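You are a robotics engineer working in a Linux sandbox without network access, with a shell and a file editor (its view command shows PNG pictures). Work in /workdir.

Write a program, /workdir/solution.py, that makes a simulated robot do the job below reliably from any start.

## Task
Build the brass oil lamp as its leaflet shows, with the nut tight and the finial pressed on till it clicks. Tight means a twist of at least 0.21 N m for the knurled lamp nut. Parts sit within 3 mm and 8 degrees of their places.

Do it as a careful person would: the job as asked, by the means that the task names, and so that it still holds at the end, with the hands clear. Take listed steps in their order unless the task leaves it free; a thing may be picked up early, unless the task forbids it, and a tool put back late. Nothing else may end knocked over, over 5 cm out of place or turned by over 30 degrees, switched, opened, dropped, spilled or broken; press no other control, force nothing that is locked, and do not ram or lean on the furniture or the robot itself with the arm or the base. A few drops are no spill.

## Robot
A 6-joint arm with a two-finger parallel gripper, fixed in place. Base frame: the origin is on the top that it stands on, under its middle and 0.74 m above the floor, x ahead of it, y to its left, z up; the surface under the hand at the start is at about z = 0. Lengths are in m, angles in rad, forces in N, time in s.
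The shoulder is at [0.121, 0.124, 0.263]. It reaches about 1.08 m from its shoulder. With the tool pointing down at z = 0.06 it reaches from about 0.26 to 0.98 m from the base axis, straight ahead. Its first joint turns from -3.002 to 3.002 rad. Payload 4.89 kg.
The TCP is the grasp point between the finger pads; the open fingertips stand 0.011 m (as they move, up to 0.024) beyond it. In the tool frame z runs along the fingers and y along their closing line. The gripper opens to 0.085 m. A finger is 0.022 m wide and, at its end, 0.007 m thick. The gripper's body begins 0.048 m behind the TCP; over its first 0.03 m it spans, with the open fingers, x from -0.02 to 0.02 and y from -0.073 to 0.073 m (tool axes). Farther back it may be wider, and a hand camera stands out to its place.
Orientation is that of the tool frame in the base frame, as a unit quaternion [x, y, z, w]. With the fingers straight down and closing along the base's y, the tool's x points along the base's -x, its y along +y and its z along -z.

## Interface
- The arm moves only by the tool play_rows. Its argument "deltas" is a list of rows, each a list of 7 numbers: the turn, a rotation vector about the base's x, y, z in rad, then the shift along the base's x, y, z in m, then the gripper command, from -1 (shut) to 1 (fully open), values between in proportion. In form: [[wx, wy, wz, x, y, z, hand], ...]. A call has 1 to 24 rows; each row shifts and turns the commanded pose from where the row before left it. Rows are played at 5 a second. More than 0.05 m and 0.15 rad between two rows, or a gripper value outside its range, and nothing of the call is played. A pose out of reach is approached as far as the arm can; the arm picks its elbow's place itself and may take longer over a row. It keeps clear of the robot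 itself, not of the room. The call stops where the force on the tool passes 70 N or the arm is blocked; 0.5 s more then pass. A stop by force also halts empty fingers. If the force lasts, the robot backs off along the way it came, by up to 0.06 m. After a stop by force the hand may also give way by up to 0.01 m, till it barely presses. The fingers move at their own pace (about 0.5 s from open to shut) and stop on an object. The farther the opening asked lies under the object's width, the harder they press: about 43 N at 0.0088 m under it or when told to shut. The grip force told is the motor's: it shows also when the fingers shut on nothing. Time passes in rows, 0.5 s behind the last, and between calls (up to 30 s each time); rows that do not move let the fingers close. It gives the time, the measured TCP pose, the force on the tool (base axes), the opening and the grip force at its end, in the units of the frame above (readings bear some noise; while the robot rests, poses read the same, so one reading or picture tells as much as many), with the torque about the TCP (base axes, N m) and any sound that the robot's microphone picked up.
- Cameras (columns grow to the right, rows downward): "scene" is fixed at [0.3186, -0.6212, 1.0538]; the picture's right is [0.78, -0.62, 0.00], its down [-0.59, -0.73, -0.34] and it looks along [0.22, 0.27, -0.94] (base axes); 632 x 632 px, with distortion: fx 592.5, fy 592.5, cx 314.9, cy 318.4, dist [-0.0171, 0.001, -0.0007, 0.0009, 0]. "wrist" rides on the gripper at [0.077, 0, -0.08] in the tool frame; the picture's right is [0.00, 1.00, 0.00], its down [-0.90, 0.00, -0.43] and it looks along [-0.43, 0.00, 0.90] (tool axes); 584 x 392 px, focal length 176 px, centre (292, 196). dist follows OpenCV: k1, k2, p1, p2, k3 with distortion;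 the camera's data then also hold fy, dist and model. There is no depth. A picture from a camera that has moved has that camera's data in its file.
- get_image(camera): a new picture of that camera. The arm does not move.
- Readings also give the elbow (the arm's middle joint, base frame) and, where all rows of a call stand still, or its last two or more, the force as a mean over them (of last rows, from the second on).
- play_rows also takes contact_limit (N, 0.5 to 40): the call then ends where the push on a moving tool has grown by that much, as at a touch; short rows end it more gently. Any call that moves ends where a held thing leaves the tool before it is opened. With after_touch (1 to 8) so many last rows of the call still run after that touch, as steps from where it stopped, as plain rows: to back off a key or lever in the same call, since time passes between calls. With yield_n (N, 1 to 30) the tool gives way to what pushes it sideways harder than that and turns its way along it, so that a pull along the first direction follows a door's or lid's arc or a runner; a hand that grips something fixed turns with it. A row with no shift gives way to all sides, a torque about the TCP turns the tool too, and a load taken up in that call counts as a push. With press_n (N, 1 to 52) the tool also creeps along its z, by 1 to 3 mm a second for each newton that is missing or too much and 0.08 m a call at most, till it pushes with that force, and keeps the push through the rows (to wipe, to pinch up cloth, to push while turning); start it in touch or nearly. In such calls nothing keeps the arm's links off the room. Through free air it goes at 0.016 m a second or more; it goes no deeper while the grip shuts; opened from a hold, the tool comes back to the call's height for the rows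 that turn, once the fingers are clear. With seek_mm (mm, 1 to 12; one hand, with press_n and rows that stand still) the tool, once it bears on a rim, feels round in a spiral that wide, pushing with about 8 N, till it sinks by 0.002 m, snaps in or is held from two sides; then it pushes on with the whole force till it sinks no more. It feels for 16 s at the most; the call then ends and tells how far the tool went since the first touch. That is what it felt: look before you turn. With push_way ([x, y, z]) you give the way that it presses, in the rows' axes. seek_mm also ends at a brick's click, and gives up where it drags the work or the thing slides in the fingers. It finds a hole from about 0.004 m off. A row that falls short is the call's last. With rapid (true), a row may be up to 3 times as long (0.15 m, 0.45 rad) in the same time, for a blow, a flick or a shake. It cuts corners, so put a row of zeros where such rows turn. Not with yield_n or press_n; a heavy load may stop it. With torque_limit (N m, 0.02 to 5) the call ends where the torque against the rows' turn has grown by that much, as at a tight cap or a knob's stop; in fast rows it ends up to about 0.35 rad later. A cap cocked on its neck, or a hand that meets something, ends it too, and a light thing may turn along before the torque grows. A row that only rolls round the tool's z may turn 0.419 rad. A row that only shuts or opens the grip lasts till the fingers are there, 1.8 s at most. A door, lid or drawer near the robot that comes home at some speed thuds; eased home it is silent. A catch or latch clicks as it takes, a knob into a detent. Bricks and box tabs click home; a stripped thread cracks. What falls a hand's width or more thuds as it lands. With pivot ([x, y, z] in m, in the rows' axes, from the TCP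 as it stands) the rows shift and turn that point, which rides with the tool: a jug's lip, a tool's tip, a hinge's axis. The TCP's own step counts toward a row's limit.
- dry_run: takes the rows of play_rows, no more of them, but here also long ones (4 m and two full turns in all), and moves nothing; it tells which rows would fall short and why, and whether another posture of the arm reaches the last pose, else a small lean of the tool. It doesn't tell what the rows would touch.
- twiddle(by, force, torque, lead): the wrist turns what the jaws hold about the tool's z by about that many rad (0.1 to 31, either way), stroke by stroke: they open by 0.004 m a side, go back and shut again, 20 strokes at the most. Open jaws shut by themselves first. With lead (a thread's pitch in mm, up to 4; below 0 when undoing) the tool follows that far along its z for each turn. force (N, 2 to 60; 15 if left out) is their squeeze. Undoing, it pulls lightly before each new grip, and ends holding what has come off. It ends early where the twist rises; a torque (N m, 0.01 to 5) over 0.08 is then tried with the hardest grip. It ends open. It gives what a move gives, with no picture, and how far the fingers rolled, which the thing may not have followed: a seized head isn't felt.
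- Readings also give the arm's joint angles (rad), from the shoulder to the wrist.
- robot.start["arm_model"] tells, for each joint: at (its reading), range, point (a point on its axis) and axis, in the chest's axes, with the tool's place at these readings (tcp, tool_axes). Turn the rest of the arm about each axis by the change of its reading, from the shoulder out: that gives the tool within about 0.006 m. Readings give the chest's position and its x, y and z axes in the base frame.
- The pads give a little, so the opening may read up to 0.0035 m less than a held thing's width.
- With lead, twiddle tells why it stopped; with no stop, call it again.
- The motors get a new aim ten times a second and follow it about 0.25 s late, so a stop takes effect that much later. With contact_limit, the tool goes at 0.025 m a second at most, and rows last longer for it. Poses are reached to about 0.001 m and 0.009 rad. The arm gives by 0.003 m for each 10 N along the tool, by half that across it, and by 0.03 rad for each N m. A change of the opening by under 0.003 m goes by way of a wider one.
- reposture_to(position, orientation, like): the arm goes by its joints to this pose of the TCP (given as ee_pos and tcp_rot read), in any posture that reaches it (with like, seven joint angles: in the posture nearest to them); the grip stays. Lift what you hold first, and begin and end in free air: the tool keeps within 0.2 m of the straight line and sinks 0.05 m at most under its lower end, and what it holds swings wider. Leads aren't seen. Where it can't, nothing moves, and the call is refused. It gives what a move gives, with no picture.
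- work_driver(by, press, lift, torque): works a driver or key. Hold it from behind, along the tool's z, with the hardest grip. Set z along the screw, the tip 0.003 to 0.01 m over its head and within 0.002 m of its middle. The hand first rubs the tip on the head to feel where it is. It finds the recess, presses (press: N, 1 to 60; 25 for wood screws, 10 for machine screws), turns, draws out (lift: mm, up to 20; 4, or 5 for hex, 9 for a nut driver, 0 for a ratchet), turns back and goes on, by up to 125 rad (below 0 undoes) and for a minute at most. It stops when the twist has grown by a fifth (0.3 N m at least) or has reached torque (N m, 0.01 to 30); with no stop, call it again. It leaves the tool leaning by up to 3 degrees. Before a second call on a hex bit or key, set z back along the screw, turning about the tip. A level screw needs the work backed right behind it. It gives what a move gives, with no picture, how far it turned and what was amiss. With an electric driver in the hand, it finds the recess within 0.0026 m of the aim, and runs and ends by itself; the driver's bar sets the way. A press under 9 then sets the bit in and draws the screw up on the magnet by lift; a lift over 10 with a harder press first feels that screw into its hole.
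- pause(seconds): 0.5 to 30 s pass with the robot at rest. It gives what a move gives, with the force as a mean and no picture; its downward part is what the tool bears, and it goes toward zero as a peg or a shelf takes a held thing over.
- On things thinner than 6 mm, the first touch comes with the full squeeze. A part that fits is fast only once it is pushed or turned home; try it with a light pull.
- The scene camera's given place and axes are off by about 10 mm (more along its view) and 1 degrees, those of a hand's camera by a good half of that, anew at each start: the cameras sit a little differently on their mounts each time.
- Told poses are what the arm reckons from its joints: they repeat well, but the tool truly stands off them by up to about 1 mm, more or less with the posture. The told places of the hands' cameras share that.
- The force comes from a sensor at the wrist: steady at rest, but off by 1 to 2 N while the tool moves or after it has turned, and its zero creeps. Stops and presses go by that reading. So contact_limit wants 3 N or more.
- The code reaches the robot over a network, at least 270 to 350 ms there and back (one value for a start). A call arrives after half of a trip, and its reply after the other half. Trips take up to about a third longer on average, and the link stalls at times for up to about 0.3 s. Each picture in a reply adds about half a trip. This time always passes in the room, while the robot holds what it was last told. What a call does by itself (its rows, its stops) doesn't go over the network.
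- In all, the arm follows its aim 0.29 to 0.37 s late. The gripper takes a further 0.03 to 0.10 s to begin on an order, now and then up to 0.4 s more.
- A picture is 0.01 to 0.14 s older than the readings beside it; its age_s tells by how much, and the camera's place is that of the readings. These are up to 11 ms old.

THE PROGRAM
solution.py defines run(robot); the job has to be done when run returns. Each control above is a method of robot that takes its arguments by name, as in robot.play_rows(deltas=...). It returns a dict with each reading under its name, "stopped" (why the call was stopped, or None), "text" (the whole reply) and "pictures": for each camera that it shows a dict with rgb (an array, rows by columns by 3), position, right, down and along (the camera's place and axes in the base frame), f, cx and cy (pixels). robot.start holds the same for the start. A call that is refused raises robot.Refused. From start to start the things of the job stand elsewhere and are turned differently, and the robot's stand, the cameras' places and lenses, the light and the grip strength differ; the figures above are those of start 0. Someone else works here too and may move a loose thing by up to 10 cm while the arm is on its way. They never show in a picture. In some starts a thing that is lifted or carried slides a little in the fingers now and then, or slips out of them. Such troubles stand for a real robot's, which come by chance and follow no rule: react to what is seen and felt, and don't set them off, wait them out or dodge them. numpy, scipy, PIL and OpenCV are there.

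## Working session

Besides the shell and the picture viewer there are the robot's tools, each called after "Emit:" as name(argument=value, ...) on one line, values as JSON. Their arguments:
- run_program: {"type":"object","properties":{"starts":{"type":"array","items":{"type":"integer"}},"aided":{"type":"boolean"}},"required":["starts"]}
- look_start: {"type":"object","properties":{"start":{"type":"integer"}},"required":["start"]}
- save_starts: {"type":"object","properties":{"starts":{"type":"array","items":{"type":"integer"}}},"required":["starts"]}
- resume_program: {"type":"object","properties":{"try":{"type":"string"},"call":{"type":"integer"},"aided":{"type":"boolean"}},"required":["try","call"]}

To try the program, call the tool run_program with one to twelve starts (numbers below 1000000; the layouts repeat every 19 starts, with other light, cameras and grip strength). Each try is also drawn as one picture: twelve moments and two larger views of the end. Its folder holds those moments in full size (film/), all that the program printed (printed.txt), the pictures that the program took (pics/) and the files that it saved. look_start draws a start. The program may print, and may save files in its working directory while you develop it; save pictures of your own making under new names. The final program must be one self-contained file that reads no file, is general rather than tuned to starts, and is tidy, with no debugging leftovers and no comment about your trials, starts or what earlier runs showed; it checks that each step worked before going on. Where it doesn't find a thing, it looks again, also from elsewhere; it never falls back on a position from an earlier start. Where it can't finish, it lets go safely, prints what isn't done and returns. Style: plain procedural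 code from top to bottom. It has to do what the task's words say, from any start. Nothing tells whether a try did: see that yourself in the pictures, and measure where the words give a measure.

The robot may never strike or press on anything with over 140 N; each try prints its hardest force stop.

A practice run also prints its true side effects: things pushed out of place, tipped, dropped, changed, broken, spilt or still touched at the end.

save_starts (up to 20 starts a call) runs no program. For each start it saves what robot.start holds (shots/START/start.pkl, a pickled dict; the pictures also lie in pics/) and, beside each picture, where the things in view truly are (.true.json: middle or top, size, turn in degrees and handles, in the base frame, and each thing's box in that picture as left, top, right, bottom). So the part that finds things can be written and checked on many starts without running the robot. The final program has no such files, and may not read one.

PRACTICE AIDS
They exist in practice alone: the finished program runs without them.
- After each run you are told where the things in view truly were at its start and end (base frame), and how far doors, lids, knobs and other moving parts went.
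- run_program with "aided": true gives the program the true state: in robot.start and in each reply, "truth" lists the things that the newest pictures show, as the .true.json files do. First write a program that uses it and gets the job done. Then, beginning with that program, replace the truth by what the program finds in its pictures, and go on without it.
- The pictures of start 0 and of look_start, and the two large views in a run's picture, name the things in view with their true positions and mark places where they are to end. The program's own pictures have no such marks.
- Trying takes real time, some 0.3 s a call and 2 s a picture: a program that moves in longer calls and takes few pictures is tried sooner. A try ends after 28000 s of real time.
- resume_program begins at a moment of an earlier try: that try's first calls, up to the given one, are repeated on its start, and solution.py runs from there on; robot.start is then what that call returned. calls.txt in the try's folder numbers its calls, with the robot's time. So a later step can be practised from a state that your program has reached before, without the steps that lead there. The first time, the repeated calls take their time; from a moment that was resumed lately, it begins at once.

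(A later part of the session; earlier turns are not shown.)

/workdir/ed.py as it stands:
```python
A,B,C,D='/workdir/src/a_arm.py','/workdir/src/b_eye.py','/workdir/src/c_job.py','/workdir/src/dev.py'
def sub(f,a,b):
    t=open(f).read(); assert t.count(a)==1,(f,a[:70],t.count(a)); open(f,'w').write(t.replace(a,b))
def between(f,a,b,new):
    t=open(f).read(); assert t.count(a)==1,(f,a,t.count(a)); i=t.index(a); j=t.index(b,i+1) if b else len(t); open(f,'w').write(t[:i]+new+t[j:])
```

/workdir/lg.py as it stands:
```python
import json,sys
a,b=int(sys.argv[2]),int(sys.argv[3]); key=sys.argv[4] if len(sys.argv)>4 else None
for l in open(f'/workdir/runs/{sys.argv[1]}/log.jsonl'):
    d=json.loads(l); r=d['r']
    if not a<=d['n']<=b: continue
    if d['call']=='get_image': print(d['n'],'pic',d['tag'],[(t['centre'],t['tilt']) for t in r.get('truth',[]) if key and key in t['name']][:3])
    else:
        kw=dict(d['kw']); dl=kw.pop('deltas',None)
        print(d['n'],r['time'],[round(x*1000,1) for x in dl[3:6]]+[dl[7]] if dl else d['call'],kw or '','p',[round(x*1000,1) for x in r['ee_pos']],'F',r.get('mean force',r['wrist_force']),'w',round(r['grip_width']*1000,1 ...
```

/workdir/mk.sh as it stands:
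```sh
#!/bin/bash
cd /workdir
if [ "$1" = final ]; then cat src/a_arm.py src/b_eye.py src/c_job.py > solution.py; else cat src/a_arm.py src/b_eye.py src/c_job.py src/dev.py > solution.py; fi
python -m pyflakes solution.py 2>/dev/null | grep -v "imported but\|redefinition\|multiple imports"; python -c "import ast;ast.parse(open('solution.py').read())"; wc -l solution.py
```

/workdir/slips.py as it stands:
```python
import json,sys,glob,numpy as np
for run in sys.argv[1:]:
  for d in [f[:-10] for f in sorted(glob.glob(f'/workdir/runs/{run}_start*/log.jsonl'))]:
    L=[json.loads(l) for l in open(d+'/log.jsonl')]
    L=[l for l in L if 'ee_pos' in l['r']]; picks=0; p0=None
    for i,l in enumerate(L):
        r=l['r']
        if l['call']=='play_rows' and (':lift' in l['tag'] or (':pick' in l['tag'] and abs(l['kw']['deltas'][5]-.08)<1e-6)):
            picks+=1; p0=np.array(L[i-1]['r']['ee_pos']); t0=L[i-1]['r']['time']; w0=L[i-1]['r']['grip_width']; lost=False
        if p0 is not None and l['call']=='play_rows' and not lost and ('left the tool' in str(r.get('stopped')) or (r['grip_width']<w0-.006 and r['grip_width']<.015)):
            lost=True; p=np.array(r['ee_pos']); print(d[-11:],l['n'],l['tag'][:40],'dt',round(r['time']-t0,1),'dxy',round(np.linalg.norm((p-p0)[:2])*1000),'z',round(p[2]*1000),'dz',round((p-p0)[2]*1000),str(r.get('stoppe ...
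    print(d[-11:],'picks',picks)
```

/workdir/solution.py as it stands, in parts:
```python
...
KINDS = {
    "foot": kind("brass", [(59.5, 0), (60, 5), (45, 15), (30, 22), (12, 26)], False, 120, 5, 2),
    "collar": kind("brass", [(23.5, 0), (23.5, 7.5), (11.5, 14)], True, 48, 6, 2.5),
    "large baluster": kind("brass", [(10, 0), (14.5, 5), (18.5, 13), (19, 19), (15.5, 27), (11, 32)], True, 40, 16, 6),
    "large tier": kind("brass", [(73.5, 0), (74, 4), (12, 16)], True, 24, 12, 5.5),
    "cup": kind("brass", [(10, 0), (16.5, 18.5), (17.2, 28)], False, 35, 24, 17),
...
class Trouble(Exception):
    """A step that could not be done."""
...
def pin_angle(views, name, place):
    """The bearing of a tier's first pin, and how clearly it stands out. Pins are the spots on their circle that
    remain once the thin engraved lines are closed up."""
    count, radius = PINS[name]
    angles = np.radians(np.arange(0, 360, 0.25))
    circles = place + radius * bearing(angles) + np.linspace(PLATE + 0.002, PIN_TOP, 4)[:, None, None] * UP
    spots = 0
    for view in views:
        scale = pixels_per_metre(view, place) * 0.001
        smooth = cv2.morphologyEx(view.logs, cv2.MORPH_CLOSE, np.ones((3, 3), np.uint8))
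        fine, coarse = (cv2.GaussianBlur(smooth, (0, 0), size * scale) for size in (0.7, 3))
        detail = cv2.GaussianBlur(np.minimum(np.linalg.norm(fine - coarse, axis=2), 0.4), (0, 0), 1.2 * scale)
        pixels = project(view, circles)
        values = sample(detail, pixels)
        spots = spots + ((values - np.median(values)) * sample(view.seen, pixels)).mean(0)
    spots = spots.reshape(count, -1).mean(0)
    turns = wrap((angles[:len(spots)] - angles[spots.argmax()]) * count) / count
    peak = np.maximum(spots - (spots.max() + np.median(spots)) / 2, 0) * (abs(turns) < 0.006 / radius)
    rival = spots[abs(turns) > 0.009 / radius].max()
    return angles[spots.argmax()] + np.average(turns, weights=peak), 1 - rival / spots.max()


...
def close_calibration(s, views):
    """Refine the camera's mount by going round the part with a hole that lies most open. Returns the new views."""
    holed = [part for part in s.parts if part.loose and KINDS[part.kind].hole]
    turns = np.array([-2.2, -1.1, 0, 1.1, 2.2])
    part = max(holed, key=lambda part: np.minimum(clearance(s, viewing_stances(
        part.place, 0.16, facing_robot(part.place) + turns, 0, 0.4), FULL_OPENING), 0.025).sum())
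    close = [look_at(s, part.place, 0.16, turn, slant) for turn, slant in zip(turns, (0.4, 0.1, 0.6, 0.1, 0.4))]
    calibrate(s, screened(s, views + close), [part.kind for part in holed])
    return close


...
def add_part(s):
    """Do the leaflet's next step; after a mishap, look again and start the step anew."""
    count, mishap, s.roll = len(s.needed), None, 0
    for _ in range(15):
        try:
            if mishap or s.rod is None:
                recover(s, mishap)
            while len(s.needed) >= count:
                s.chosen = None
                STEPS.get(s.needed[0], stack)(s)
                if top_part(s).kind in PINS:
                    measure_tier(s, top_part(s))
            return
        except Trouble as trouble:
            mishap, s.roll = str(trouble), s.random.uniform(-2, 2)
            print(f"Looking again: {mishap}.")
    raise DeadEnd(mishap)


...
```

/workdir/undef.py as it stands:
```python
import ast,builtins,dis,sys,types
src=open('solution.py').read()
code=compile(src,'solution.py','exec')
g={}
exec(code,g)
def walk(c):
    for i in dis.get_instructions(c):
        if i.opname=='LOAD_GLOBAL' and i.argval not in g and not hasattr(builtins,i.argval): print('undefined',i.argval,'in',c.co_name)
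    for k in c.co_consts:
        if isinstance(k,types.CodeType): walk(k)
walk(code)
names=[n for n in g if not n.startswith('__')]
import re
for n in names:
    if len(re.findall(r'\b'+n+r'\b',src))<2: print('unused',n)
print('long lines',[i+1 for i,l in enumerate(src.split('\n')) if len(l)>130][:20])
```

Emit:
run_program(starts=[56,54,40,45,57,39,42,47], aided=true)

```text
start 56: the program ran to its end; ended at 1740 s after 723 calls; force stops 0; side effects: none; picture: runs/034_start56/film.png
truly, at the start (base frame, m): lamp foot middle [0.153, -0.528, 0.1], turned 162.0 degrees; wide brass collar middle [0.091, -0.719, 0.007], turned 0.0 degrees; large baluster middle [0.21, -0.826, 0.016], turned 79.0 degrees; large lamp tier middle [0.211, -0.252, 0.008], turned -98.0 degrees; oil cup middle [0.378, -0.844, 0.014], turned 146.0 degrees; oil cup middle [0.417, -0.714, 0.014], turned 82.0 degrees; oil cup middle [0.354, -0.915, 0.014], turned 23.0 degrees; oil cup middle [0.045, -0.872, 0.014], turned -110.0 degrees; oil cup middle [0.299, -0.787, 0.014], turned -146.0 degrees; oil cup middle [0.307, -0.566, 0.014], turned -168.0 degrees; red enamel bead middle [0.263, -0.621, 0.009], turned -4.0 degrees; small baluster middle [0.361, -0.765, 0.012], turned 79.0 degrees; small lamp tier middle [0.393, -0.277, 0.008], turned 0.0 degrees; oil cup middle [0.209, -0.92, 0.014], turned -78.0 degrees; oil cup middle [0.491, -0.912, 0.014], turned 11.0 degrees; oil cup middle [0.335, -0.647, 0.014], turned 10.0 degrees
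truly, at the end (base frame, m): lamp foot middle [0.153, -0.528, 0.1], turned 162.0 degrees; large lamp tier middle [0.153, -0.528, 0.08], turned 14.0 degrees; oil cup middle [0.095, -0.511, 0.09], turned 148.0 degrees; oil cup middle [0.143, -0.49, 0.147], turned -18.0 degrees; oil cup middle [0.196, -0.487, 0.09], turned -20.0 degrees; oil cup middle [0.109, -0.569, 0.09], turned -110.0 degrees; oil cup middle [0.167, -0.586, 0.09], turned -129.0 degrees; oil cup middle [0.192, -0.519, 0.147], turned 94.0 degrees; small lamp tier middle [0.153, -0.528, 0.137], turned -31.0 degrees; oil cup middle [0.139, -0.47, 0.09], turned -88.0 degrees; oil cup middle [0.21, -0.545, 0.09], turned -57.0 degrees; oil cup middle [0.115, -0.538, 0.147], turned -50.0 degrees; oil cup middle [0.163, -0.567, 0.147], turned 104.0 degrees; blue enamel canopy middle [0.153, -0.529, 0.168], turned 82.0 degrees; knurled lamp nut middle [0.153, -0.528, 0.181], turned 150.0 degrees; pointed finial middle [0.153, -0.528, 0.208], turned 10.0 degrees
Looking again: the nut has slid in the fingers.
Looking again: the arm was stopped on its way (stopped in row 5: the held thing left the tool; the commanded pose is now the measured one).
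Looking again: the nut could not be taken as it stood.
The lamp is built.

start 54: the program ran to its end; ended at 1516 s after 641 calls; force stops 0; side effects: none; picture: runs/034_start54/film.png
truly, at the start (base frame, m): lamp foot middle [0.721, -0.344, 0.1], turned 151.0 degrees; wide brass collar middle [0.84, -0.261, 0.007], turned 101.0 degrees; large baluster middle [0.866, -0.407, 0.016], turned 65.0 degrees; large lamp tier middle [0.375, -0.135, 0.008], turned -49.0 degrees; oil cup middle [1.044, -0.375, 0.014], turned -97.0 degrees; oil cup middle [0.856, -0.51, 0.014], turned -97.0 degrees; oil cup middle [0.916, -0.319, 0.014], turned 59.0 degrees; oil cup middle [0.969, -0.462, 0.014], turned -132.0 degrees; oil cup middle [0.651, -0.456, 0.014], turned 133.0 degrees; oil cup middle [0.58, -0.534, 0.014], turned 146.0 degrees; red enamel bead middle [0.54, -0.206, 0.009], turned -22.0 degrees; small baluster middle [0.798, -0.475, 0.012], turned -176.0 degrees; small lamp tier middle [0.517, 0.019, 0.008], turned 157.0 degrees; oil cup middle [0.54, -0.424, 0.014], turned -55.0 degrees; oil cup middle [0.582, -0.613, 0.014], turned -35.0 degrees; oil cup middle [0.797, -0.577, 0.014], turned -52.0 degrees
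truly, at the end (base frame, m): lamp foot middle [0.72, -0.281, 0.1], turned 152.0 degrees; large lamp tier middle [0.72, -0.281, 0.08], turned 31.0 degrees; oil cup middle [0.78, -0.28, 0.09], turned 163.0 degrees; oil cup middle [0.69, -0.229, 0.09], turned -93.0 degrees; oil cup middle [0.691, -0.333, 0.09], turned 21.0 degrees; oil cup middle [0.749, -0.23, 0.09], turned -163.0 degrees; oil cup middle [0.76, -0.281, 0.147], turned 149.0 degrees; oil cup middle [0.68, -0.28, 0.147], turned 169.0 degrees; small lamp tier middle [0.72, -0.281, 0.137], turned 135.0 degrees; oil cup middle [0.721, -0.241, 0.147], turned -61.0 degrees; oil cup middle [0.751, -0.332, 0.09], turned 39.0 degrees; oil cup middle [0.661, -0.281, 0.09], turned -43.0 degrees; oil cup middle [0.72, -0.321, 0.147], turned 118.0 degrees; blue enamel canopy middle [0.72, -0.281, 0.168], turned 50.0 degrees; knurled lamp nut middle [0.72, -0.281, 0.181], turned 29.0 degrees; pointed finial middle [0.72, -0.281, 0.208], turned -47.0 degrees
Looking again: the cup could not be taken as it stood.
The lamp is built.

start 40: the program ran to its end; ended at 1457 s after 611 calls; force stops 0; side effects: none; picture: runs/034_start40/film.png
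truly, at the start (base frame, m): lamp foot middle [0.571, -0.419, 0.1], turned 118.0 degrees; wide brass collar middle [0.443, -0.218, 0.007], turned 117.0 degrees; large baluster middle [0.838, -0.259, 0.016], turned 8.0 degrees; large lamp tier middle [0.387, -0.079, 0.008], turned -56.0 degrees; oil cup middle [0.696, -0.481, 0.014], turned 12.0 degrees; oil cup middle [0.81, -0.641, 0.014], turned -3.0 degrees; oil cup middle [0.784, -0.353, 0.014], turned 128.0 degrees; oil cup middle [0.888, -0.347, 0.014], turned -80.0 degrees; oil cup middle [0.522, -0.161, 0.014], turned 167.0 degrees; oil cup middle [0.986, -0.278, 0.014], turned 47.0 degrees; red enamel bead middle [0.613, -0.196, 0.009], turned -17.0 degrees; small baluster middle [0.878, -0.447, 0.012], turned 176.0 degrees; small lamp tier middle [0.516, 0.093, 0.008], turned -84.0 degrees; oil cup middle [0.498, -0.325, 0.014], turned 169.0 degrees; oil cup middle [0.756, -0.442, 0.014], turned -54.0 degrees; oil cup middle [0.647, -0.577, 0.014], turned 12.0 degrees
truly, at the end (base frame, m): large lamp tier middle [0.571, -0.419, 0.08], turned -7.0 degrees; oil cup middle [0.576, -0.458, 0.147], turned -52.0 degrees; oil cup middle [0.578, -0.36, 0.09], turned -8.0 degrees; oil cup middle [0.566, -0.379, 0.147], turned 112.0 degrees; oil cup middle [0.564, -0.478, 0.09], turned -103.0 degrees; oil cup middle [0.611, -0.413, 0.147], turned -156.0 degrees; oil cup middle [0.524, -0.384, 0.09], turned 18.0 degrees; small lamp tier middle [0.571, -0.419, 0.137], turned -128.0 degrees; oil cup middle [0.532, -0.425, 0.147], turned -168.0 degrees; oil cup middle [0.516, -0.443, 0.09], turned -91.0 degrees; oil cup middle [0.619, -0.455, 0.09], turned -39.0 degrees; oil cup middle [0.626, -0.395, 0.09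], turned 148.0 degrees; blue enamel canopy middle [0.572, -0.419, 0.168], turned 119.0 degrees; knurled lamp nut middle [0.571, -0.419, 0.181], turned -25.0 degrees; pointed finial middle [0.571, -0.419, 0.208], turned 141.0 degrees
The lamp is built.

start 45: the program ran to its end; ended at 2032 s after 809 calls; force stops 0; side effects: none; picture: runs/034_start45/film.png
truly, at the start (base frame, m): lamp foot middle [0.533, -0.199, 0.1], turned -139.0 degrees; wide brass collar middle [0.299, -0.232, 0.007], turned -152.0 degrees; large baluster middle [0.624, -0.549, 0.016], turned 180.0 degrees; large lamp tier middle [0.341, -0.024, 0.008], turned -45.0 degrees; oil cup middle [0.395, -0.288, 0.014], turned 74.0 degrees; oil cup middle [0.99, -0.275, 0.014], turned -64.0 degrees; oil cup middle [0.717, -0.46, 0.014], turned -129.0 degrees; oil cup middle [0.765, -0.38, 0.014], turned 25.0 degrees; oil cup middle [0.906, -0.438, 0.014], turned 35.0 degrees; oil cup middle [0.569, -0.306, 0.014], turned 141.0 degrees; red enamel bead middle [0.599, -0.089, 0.009], turned -70.0 degrees; small baluster middle [0.635, -0.401, 0.012], turned -3.0 degrees; small lamp tier middle [0.453, 0.197, 0.008], turned 27.0 degrees; oil cup middle [0.829, -0.449, 0.014], turned 160.0 degrees; oil cup middle [0.8, -0.233, 0.014], turned -156.0 degrees; oil cup middle [0.657, -0.06, 0.014], turned 147.0 degrees
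truly, at the end (base frame, m): lamp foot middle [0.533, -0.199, 0.1], turned -139.0 degrees; large lamp tier middle [0.533, -0.199, 0.08], turned 13.0 degrees; oil cup middle [0.498, -0.217, 0.147], turned 94.0 degrees; oil cup middle [0.59, -0.217, 0.09], turned -174.0 degrees; oil cup middle [0.476, -0.181, 0.09], turned -133.0 degrees; oil cup middle [0.489, -0.239, 0.09], turned 64.0 degrees; oil cup middle [0.577, -0.159, 0.09], turned -13.0 degrees; oil cup middle [0.552, -0.234, 0.147], turned 42.0 degrees; small lamp tier middle [0.533, -0.199, 0.137], turned -106.0 degrees; oil cup middle [0.521, -0.141, 0.09], turned 165.0 degrees; oil cup middle [0.546, -0.257, 0.09], turned -171.0 degrees; oil cup middle [0.568, -0.179, 0.147], turned 123.0 degrees; oil cup middle [0.515, -0.164, 0.147], turned 132.0 degrees; blue enamel canopy middle [0.533, -0.198, 0.168], turned -37.0 degrees; knurled lamp nut middle [0.533, -0.199, 0.181], turned 136.0 degrees; pointed finial middle [0.533, -0.199, 0.208], turned -108.0 degrees
Looking again: the cup has slipped out of the fingers.
Looking again: the cup is not where it was.
Looking again: the cup could not be taken as it stood.
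Looking again: the cup could not be taken as it stood.
Looking again: the cup could not be taken as it stood.
The lamp is built.

start 57: the program ran to its end; ended at 1866 s after 776 calls; force stops 0; side effects: none; picture: runs/034_start57/film.png
truly, at the start (base frame, m): lamp foot middle [0.617, -0.26, 0.1], turned -45.0 degrees; wide brass collar middle [0.591, -0.046, 0.007], turned 96.0 degrees; large baluster middle [0.85, -0.374, 0.016], turned 67.0 degrees; large lamp tier middle [0.435, -0.095, 0.008], turned -42.0 degrees; oil cup middle [0.808, -0.295, 0.014], turned 137.0 degrees; oil cup middle [0.757, -0.676, 0.014], turned -58.0 degrees; oil cup middle [0.613, -0.413, 0.014], turned 125.0 degrees; oil cup middle [0.489, -0.37, 0.014], turned 88.0 degrees; oil cup middle [0.633, -0.578, 0.014], turned -145.0 degrees; oil cup middle [0.751, -0.45, 0.014], turned -72.0 degrees; red enamel bead middle [0.729, -0.162, 0.009], turned -81.0 degrees; small baluster middle [0.792, -0.222, 0.012], turned 155.0 degrees; small lamp tier middle [0.517, 0.095, 0.008], turned -35.0 degrees; oil cup middle [0.637, -0.141, 0.014], turned -5.0 degrees; oil cup middle [0.746, -0.367, 0.014], turned -115.0 degrees; oil cup middle [0.882, -0.507, 0.014], turned -158.0 degrees
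truly, at the end (base frame, m): lamp foot middle [0.616, -0.26, 0.1], turned -45.0 degrees; large lamp tier middle [0.616, -0.26, 0.08], turned -15.0 degrees; oil cup middle [0.601, -0.318, 0.09], turned 126.0 degrees; oil cup middle [0.674, -0.245, 0.09], turned -120.0 degrees; oil cup middle [0.654, -0.273, 0.147], turned 154.0 degrees; oil cup middle [0.579, -0.248, 0.147], turned 148.0 degrees; oil cup middle [0.574, -0.218, 0.09], turned -110.0 degrees; oil cup middle [0.558, -0.276, 0.09], turned -65.0 degrees; small lamp tier middle [0.617, -0.26, 0.137], turned -63.0 degrees; oil cup middle [0.629, -0.222, 0.147], turned 130.0 degrees; oil cup middle [0.658, -0.302, 0.09], turned -93.0 degrees; oil cup middle [0.632, -0.203, 0.09], turned -163.0 degrees; oil cup middle [0.604, -0.298, 0.147], turned 17.0 degrees; blue enamel canopy middle [0.616, -0.26, 0.168], turned 168.0 degrees; knurled lamp nut middle [0.616, -0.26, 0.181], turned -136.0 degrees; pointed finial middle [0.616, -0.26, 0.208], turned -40.0 degrees
Looking again: the cup has slipped out of the fingers.
Looking again: the cup has slid in the fingers.
Looking again: the cup could not be taken as it stood.
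Looking again: the blue disc has slipped out of the fingers.
The lamp is built.

start 39: the program ran to its end; ended at 1379 s after 603 calls; force stops 0; side effects: none; picture: runs/034_start39/film.png
truly, at the start (base frame, m): lamp foot middle [0.622, -0.291, 0.1], turned -143.0 degrees; wide brass collar middle [0.462, -0.421, 0.007], turned 57.0 degrees; large baluster middle [0.668, -0.606, 0.016], turned 79.0 degrees; large lamp tier middle [0.329, -0.156, 0.008], turned 17.0 degrees; oil cup middle [0.633, -0.471, 0.014], turned -169.0 degrees; oil cup middle [0.793, -0.207, 0.014], turned 153.0 degrees; oil cup middle [0.808, -0.344, 0.014], turned -72.0 degrees; oil cup middle [0.688, -0.191, 0.014], turned -23.0 degrees; oil cup middle [0.798, -0.487, 0.014], turned 107.0 degrees; oil cup middle [0.838, -0.424, 0.014], turned 118.0 degrees; red enamel bead middle [0.647, -0.142, 0.009], turned -63.0 degrees; small baluster middle [0.986, -0.504, 0.012], turned 100.0 degrees; small lamp tier middle [0.517, -0.052, 0.008], turned 161.0 degrees; oil cup middle [0.543, -0.465, 0.014], turned 114.0 degrees; oil cup middle [0.973, -0.355, 0.014], turned -124.0 degrees; oil cup middle [0.774, -0.271, 0.014], turned -144.0 degrees
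truly, at the end (base frame, m): lamp foot middle [0.622, -0.291, 0.1], turned -143.0 degrees; large lamp tier middle [0.622, -0.291, 0.08], turned 73.0 degrees; oil cup middle [0.617, -0.25, 0.147], turned -172.0 degrees; oil cup middle [0.661, -0.285, 0.147], turned 89.0 degrees; oil cup middle [0.578, -0.332, 0.09], turned -111.0 degrees; oil cup middle [0.627, -0.33, 0.147], turned 7.0 degrees; oil cup middle [0.564, -0.273, 0.09], turned 98.0 degrees; oil cup middle [0.666, -0.25, 0.09], turned 146.0 degrees; small lamp tier middle [0.622, -0.291, 0.137], turned 142.0 degrees; oil cup middle [0.582, -0.295, 0.147], turned 164.0 degrees; oil cup middle [0.679, -0.308, 0.09], turned 129.0 degrees; oil cup middle [0.636, -0.349, 0.09], turned -54.0 degrees; oil cup middle [0.608, -0.232, 0.09], turned 177.0 degrees; blue enamel canopy middle [0.622, -0.291, 0.168], turned -133.0 degrees; knurled lamp nut middle [0.622, -0.291, 0.181], turned 151.0 degrees; pointed finial middle [0.622, -0.291, 0.208], turned -72.0 degrees
The lamp is built.

start 42: the program ran to its end; ended at 1693 s after 722 calls; force stops 0; side effects: none; picture: runs/034_start42/film.png
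truly, at the start (base frame, m): lamp foot middle [0.198, -0.582, 0.1], turned 88.0 degrees; wide brass collar middle [0.062, -0.534, 0.007], turned -70.0 degrees; large baluster middle [0.2, -0.705, 0.016], turned -80.0 degrees; large lamp tier middle [0.066, -0.315, 0.008], turned 39.0 degrees; oil cup middle [0.336, -0.794, 0.014], turned -99.0 degrees; oil cup middle [0.25, -0.83, 0.014], turned 41.0 degrees; oil cup middle [0.325, -0.913, 0.014], turned 58.0 degrees; oil cup middle [0.106, -0.941, 0.014], turned 58.0 degrees; oil cup middle [0.399, -0.931, 0.014], turned 80.0 degrees; oil cup middle [0.231, -0.963, 0.014], turned 49.0 degrees; red enamel bead middle [0.32, -0.427, 0.009], turned -123.0 degrees; small baluster middle [0.064, -0.741, 0.012], turned -39.0 degrees; small lamp tier middle [0.372, -0.243, 0.008], turned 79.0 degrees; oil cup middle [0.395, -0.854, 0.014], turned -154.0 degrees; oil cup middle [0.378, -0.707, 0.014], turned 93.0 degrees; oil cup middle [0.127, -0.705, 0.014], turned 7.0 degrees
truly, at the end (base frame, m): large lamp tier middle [0.198, -0.582, 0.08], turned 157.0 degrees; oil cup middle [0.234, -0.63, 0.09], turned -107.0 degrees; oil cup middle [0.174, -0.638, 0.09], turned 40.0 degrees; oil cup middle [0.161, -0.535, 0.09], turned 51.0 degrees; oil cup middle [0.198, -0.622, 0.147], turned 91.0 degrees; oil cup middle [0.257, -0.575, 0.09], turned 40.0 degrees; oil cup middle [0.22, -0.527, 0.09], turned 52.0 degrees; small lamp tier middle [0.198, -0.583, 0.137], turned 46.0 degrees; oil cup middle [0.138, -0.591, 0.09], turned -139.0 degrees; oil cup middle [0.238, -0.583, 0.147], turned 153.0 degrees; oil cup middle [0.197, -0.543, 0.147], turned -11.0 degrees; oil cup middle [0.157, -0.583, 0.147], turned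 13.0 degrees; blue enamel canopy middle [0.198, -0.583, 0.168], turned -28.0 degrees; knurled lamp nut middle [0.198, -0.582, 0.181], turned -162.0 degrees; pointed finial middle [0.198, -0.582, 0.208], turned 69.0 degrees; lamp leaflet middle [0.559, -0.592, 0.133], turned -92.0 degrees
Looking again: the large baluster does not go down to its seat.
Looking again: the large baluster has slipped out of the fingers.
Looking again: the cup has slid in the fingers.
The lamp is built.

start 47: the program ran to its end; ended at 2145 s after 871 calls; force stops 0; side effects: none; picture: runs/034_start47/film.png
truly, at the start (base frame, m): lamp foot middle [0.255, -0.52, 0.1], turned -89.0 degrees; wide brass collar middle [0.084, -0.38, 0.007], turned 108.0 degrees; large baluster middle [0.206, -0.75, 0.016], turned 82.0 degrees; large lamp tier middle [0.2, -0.245, 0.008], turned 94.0 degrees; oil cup middle [0.184, -0.629, 0.014], turned 70.0 degrees; oil cup middle [0.21, -0.95, 0.014], turned 18.0 degrees; oil cup middle [0.296, -0.715, 0.014], turned -84.0 degrees; oil cup middle [0.306, -0.622, 0.014], turned -147.0 degrees; oil cup middle [0.411, -0.822, 0.014], turned 124.0 degrees; oil cup middle [-0.005, -0.576, 0.014], turned -120.0 degrees; red enamel bead middle [0.117, -0.543, 0.009], turned -113.0 degrees; small baluster middle [0.442, -0.892, 0.012], turned 2.0 degrees; small lamp tier middle [0.502, -0.204, 0.008], turned -13.0 degrees; oil cup middle [0.383, -0.412, 0.014], turned -43.0 degrees; oil cup middle [0.248, -0.845, 0.014], turned 106.0 degrees; oil cup middle [0.369, -0.68, 0.014], turned -175.0 degrees
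truly, at the end (base frame, m): large lamp tier middle [0.254, -0.52, 0.08], turned -151.0 degrees; oil cup middle [0.235, -0.486, 0.147], turned 58.0 degrees; oil cup middle [0.225, -0.468, 0.09], turned -63.0 degrees; oil cup middle [0.223, -0.571, 0.09], turned -92.0 degrees; oil cup middle [0.289, -0.502, 0.147], turned -30.0 degrees; oil cup middle [0.314, -0.521, 0.09], turned 72.0 degrees; oil cup middle [0.219, -0.54, 0.147], turned -83.0 degrees; small lamp tier middle [0.254, -0.521, 0.137], turned -106.0 degrees; oil cup middle [0.273, -0.556, 0.147], turned -111.0 degrees; oil cup middle [0.285, -0.469, 0.09], turned 110.0 degrees; oil cup middle [0.283, -0.572, 0.09], turned 171.0 degrees; oil cup middle [0.194, -0.519, 0.09], turned -130.0 degrees; blue enamel canopy middle [0.254, -0.521, 0.168], turned 52.0 degrees; knurled lamp nut middle [0.254, -0.52, 0.181], turned 22.0 degrees; pointed finial middle [0.254, -0.52, 0.208], turned 52.0 degrees; lamp leaflet middle [0.55, -0.519, 0.133], turned -85.0 degrees
Looking again: the large baluster has slipped out of the fingers.
Looking again: the large baluster could not be taken as it stood.
Looking again: the cup has slid in the fingers.
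Looking again: the red bead has slipped out of the fingers.
Looking again: the nut could not be taken as it stood.
The lamp is built.
```

```bash
cd /workdir; cp -r src src_run034
for k in 56 45 57 42 47; do echo "-- $k"; grep "PRINT\|set out\|way aside\|HEARD.*thud" runs/034_start$k/notes.txt | cut -c1-140; done; python slips.py 034 | cut -c1-130
```

```text
-- 56
566 PRINT Looking again: the nut has slid in the fingers.
568 HEARD thud ['travel', 'put_down', 'back_off', 'recover']
568 PRINT Looking again: the arm was stopped on its way (stopped in row 5: the held thing left the tool; the commanded pose is now the measu
626 set out nut [340.0, -724.0] [140.16, 28.65] [14.77, -61.19]
626 PRINT Looking again: the nut could not be taken as it stood.
723 PRINT The lamp is built.
-- 45
456 PRINT Looking again: the cup has slipped out of the fingers.
471 PRINT Looking again: the cup is not where it was.
547 set out cup [234.19, -213.43] [277.5, 45.84] [120.3, -60.04]
547 PRINT Looking again: the cup could not be taken as it stood.
596 set out cup [292.22, -268.5] [114.84, -25.78] [22.72, -25.7]
596 PRINT Looking again: the cup could not be taken as it stood.
645 set out cup [292.22, -268.5] [24.84, 31.51] [-120.04, -40.58]
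645 PRINT Looking again: the cup could not be taken as it stood.
809 PRINT The lamp is built.
-- 57
405 PRINT Looking again: the cup has slipped out of the fingers.
484 PRINT Looking again: the cup has slid in the fingers.
572 set out cup [538.31, -505.71] [189.84, -37.24] [119.91, 34.46]
572 PRINT Looking again: the cup could not be taken as it stood.
674 PRINT Looking again: the blue disc has slipped out of the fingers.
776 PRINT The lamp is built.
-- 42
107 PRINT Looking again: the large baluster does not go down to its seat.
138 PRINT Looking again: the large baluster has slipped out of the fingers.
332 PRINT Looking again: the cup has slid in the fingers.
722 PRINT The lamp is built.
-- 47
98 PRINT Looking again: the large baluster has slipped out of the fingers.
142 set out large baluster [60.0, -716.0] [245.16, -25.78] [97.49, 29.48]
142 PRINT Looking again: the large baluster could not be taken as it stood.
264 PRINT Looking again: the cup has slid in the fingers.
453 PRINT Looking again: the red bead has slipped out of the fingers.
780 set out nut [20.0, -716.0] [337.5, 8.59] [75.26, 8.58]
780 PRINT Looking again: the nut could not be taken as it stood.
871 PRINT The lamp is built.
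034_start39 picks 20
034_start40 picks 20
034_start42 138 large baluster:lift<pick<bring<stack dt 2.0 dxy 0 z 111 dz 80 None
034_start42 picks 23
034_start45 457 cup:back_off<recover dt 3.3 dxy 1 z 121 dz 80 stopped in row 1: th
034_start45 picks 24
034_start47 98 large baluster:lift<pick<bring<stack dt 2.2 dxy 0 z 111 dz 80 None
034_start47 453 red bead:lift<pick<bring<stack dt 2.3 dxy 0 z 108 dz 80 None
034_start47 picks 25
034_start54 146 cup:set_fingers<drag_lamp<make_way<choos dt 80.0 dxy 400 z 119 dz 87 None
034_start54 picks 20
034_start56 568 nut:travel<put_down<back_off<recover dt 21.7 dxy 178 z 245 dz 217 stopped in row 5: th
034_start56 picks 22
034_start57 405 cup:lift<pick<bring<set_cup dt 2.2 dxy 0 z 120 dz 80 None
034_start57 674 blue disc:lift<pick<bring<stack dt 2.8 dxy 0 z 106 dz 80 stopped in row 3: th
034_start57 picks 24
```

View /workdir/runs/034_start42/film.png

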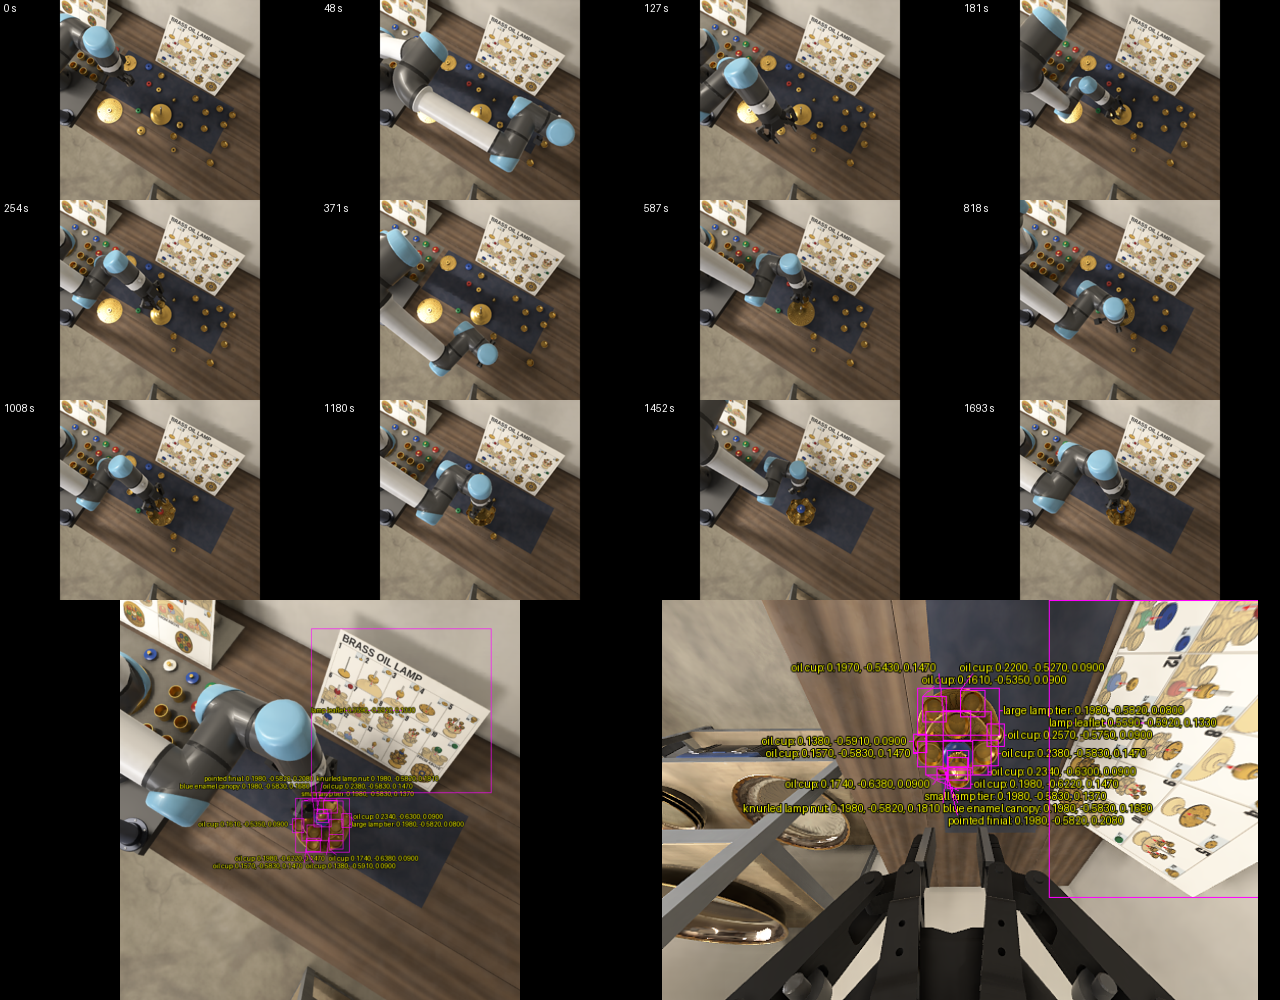

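```bash
cd /workdir && awk '$1>=78 && $1<=110' runs/034_start42/notes.txt | cut -c1-130; python lg.py 034_start42 90 110 "large baluster" | cut -c1-170; echo; python lg.py 034_start56 556 569 nut | cut -c1-170
```

```text
83   located [198.08, -705.86] by [-1.01, -0.53] 2
87   offset [6.07, -4.83]
88   picked w 36.7 grip [12.91, 0.0, 29.11]
90   push 6 False left -0.65 F [-0.2, 0.2, -2.1]
96   push 4 True left 9.45 F [0.2, -0.2, -2.7]
97   push 6 False left -0.05 F [0.2, 0.1, -1.9]
99   push 4 True left 144.65 F [0.6, -0.1, -2.8]
101   push 5 True left 140.45 F [0.6, 0.7, -5.5]
103   push 6 True left 140.05 F [1.8, 0.7, -6.2]
105   push 8 True left 139.35 F [2.1, 1.4, -6.8]
107   push 10 True left 139.55 F [1.2, -0.5, -2.5]
107 PRINT Looking again: the large baluster does not go down to its seat.
90 224.6 [0.0, 0.0, -16.7, 10] {'contact_limit': 6} p [198.2, -574.6, 244.6] F [-0.2, 0.2, -2.1] w 36.7  
91 226.2 [-0.4, 0.3, -9.4, 3]  p [197.8, -573.6, 235.1] F [0.2, -0.1, -2.3] w 36.7  
92 227.7 [0.0, -0.7, 0.1, 3]  p [198.3, -575.1, 235.2] F [-0.3, 0.5, -2.1] w 36.7  
93 229.3 [-0.3, 0.5, 0.0, 3]  p [197.7, -574.3, 235.6] F [-0.1, 0.1, -2.0] w 36.7  
94 230.8 [0.0, 0.0, 0.0, 3]  p [197.7, -574.3, 235.5] F [-0.4, 0.1, -1.84] w 36.7  
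95 pic large baluster:check_grip<thread<stack [([0.197, -0.582, 0.219], 5)]
96 233.1 [0.0, 0.0, -13.8, 7] {'contact_limit': 4} p [197.5, -574.2, 231.2] F [0.2, -0.2, -2.7] w 36.7 stopped in row 5: the force on the tool changed by as much a 
97 235.1 [0.0, 0.0, -9.5, 5] {'contact_limit': 6} p [197.5, -574.9, 221.7] F [0.2, 0.1, -1.9] w 36.7  
98 236.6 [0.0, 0.0, 0.0, 3]  p [197.5, -574.9, 221.6] F [-0.02, 0.29, -2.05] w 36.7  
99 238.3 [0.1, 0.0, -154.9, 23] {'contact_limit': 4} p [198.1, -574.4, 211.4] F [0.6, -0.1, -2.8] w 36.7 stopped in row 2: the force on the tool changed by as much a 
100 239.8 [0.0, 0.0, 0.0, 3]  p [198.1, -574.5, 211.6] F [0.33, -0.11, -2.78] w 36.7  
101 241.2 [0.1, -0.0, -144.9, 22] {'contact_limit': 5} p [198.4, -574.3, 207.2] F [0.6, 0.7, -5.5] w 36.7 stopped in row 2: the force on the tool changed by as much a 
102 242.8 [0.0, 0.0, 0.0, 3]  p [198.4, -574.3, 208.7] F [-0.06, 0.69, -2.92] w 36.7  
103 244.2 [0.1, 0.1, -142.0, 22] {'contact_limit': 6} p [198.3, -574.2, 206.8] F [1.8, 0.7, -6.2] w 36.7 stopped in row 2: the force on the tool changed by as much a 
104 245.8 [0.0, 0.0, 0.0, 3]  p [198.3, -574.5, 208.3] F [0.74, 0.59, -3.98] w 36.7  
105 247.2 [0.2, 0.1, -141.6, 22] {'contact_limit': 8} p [198.4, -574.4, 206.1] F [2.1, 1.4, -6.8] w 36.7 stopped in row 2: the force on the tool changed by as much a 
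106 248.7 [0.0, 0.0, 0.0, 3]  p [198.3, -574.5, 207.7] F [0.82, 0.84, -4.37] w 36.7  
107 250.2 [0.2, 0.1, -141.0, 22] {'contact_limit': 10} p [198.4, -574.3, 206.3] F [1.2, -0.5, -2.5] w 36.7 stopped in row 2: the force on the tool changed by as much a 
108 254.1 [0.0, 0.0, 73.7, 3] {'contact_limit': 10} p [196.8, -573.9, 280.1] F [-0.8, 0.9, -2.1] w 36.7  
109 259.4 [-175.8, -62.2, -189.4, 19]  p [22.0, -636.1, 91.2] F [-0.4, 0.0, -1.8] w 36.7  
110 263.1 [0.0, 0.0, -63.0, 13] {'contact_limit': 4} p [21.8, -636.9, 33.7] F [0.4, 0.6, -1.9] w 36.7 stopped in row 13: the force on the tool changed by as much  

556 pic nut:pick<bring<screw_nut []
557 1191.3 [0.0, 0.0, 0.0, 2]  p [99.1, -656.4, 27.8] F [-0.06, 0.41, -0.2] w 32.5  
558 1192.9 [0.0, 0.0, 0.0, 2]  p [99.1, -656.4, 28.0] F [0.17, 0.02, 0.4] w 26.4  
559 pic nut:pick<bring<screw_nut []
560 1195.1 [0.0, 0.0, 80.0, 3]  p [99.1, -655.7, 106.8] F [0.0, 0.3, -0.8] w 26.4  
561 1201.1 [54.2, 126.6, 153.2, 24]  p [152.6, -529.2, 260.5] F [1.7, 2.3, 2.4] w 26.4  
562 1204.1 [0.0, 0.0, -18.0, 10] {'contact_limit': 6} p [152.7, -529.7, 242.0] F [-0.2, 0.5, -0.5] w 26.4  
563 1205.8 [0.6, 0.6, -9.5, 3]  p [153.6, -528.7, 233.5] F [-0.1, 0.4, 0.0] w 26.4  
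564 1207.3 [-0.3, -0.4, -1.0, 3]  p [153.4, -529.4, 232.2] F [-0.1, 0.4, -0.6] w 26.4  
565 1209.0 [0.0, 0.0, 0.0, 3]  p [153.5, -529.2, 232.1] F [-0.02, 0.41, -0.4] w 26.4  
566 pic nut:check_grip<thread<screw_nut []
567 1212.3 [0.0, 0.0, 45.3, 2] {'contact_limit': 10} p [153.5, -528.9, 277.1] F [-0.2, -0.1, -0.9] w 26.4  
568 1214.6 [185.8, 165.9, -188.0, 19]  p [193.5, -505.8, 244.7] F [-0.3, -0.4, -0.1] w 0.0 stopped in row 5: the held thing left the tool; the commande thud
569 1216.2 [0.0, 0.0, 0.0, 2]  p [192.1, -506.6, 245.4] F [0.11, -0.15, -0.46] w 11.9  
```

```bash
cd /workdir && python - <<'E'
from ed import *
sub(B,'''    return angles[spots.argmax()] + np.average(turns, weights=peak), 1 - rival / spots.max()''',
'''    if not peak.any() or spots.max() <= 0:
        return 0.0, 0.0
    return angles[spots.argmax()] + np.average(turns, weights=peak), 1 - rival / spots.max()''')
sub(C,'''        except Trouble as trouble:
            mishap, s.roll''','''        except (Trouble, s.robot.Refused) as trouble:
            mishap, s.roll''')
sub(C,'''    holed = [part for part in s.parts if part.loose and KINDS[part.kind].hole]
''','''    holed = [part for part in s.parts if part.loose and KINDS[part.kind].hole]
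    if not holed:
        raise Trouble("too few parts were found")
''')
E
./mk.sh final && python undef.py; awk 'length>120' solution.py | wc -l; grep -n "open(\|pickle\|truth\|note(" solution.py; grep -n "#" solution.py | grep -v -- "-----"; tail -5 solution.py; md5sum solution.py; cp solution.py final_v1.py
```

```text
1573 solution.py
long lines []
0
1468:    # Between the small tier's cups there is no room for the fingers: the bead slides the last bit by itself.
        print(f"Stopped: {trouble}. Not set on the lamp: {', '.join(s.needed) or 'nothing'}.")
        try:
            back_off(s)
        except (Trouble, robot.Refused) as further:
            print(f"The hand could not be cleared: {further}.")
755ca35e7e34341311ee5dfd0c972c7e  solution.py
```

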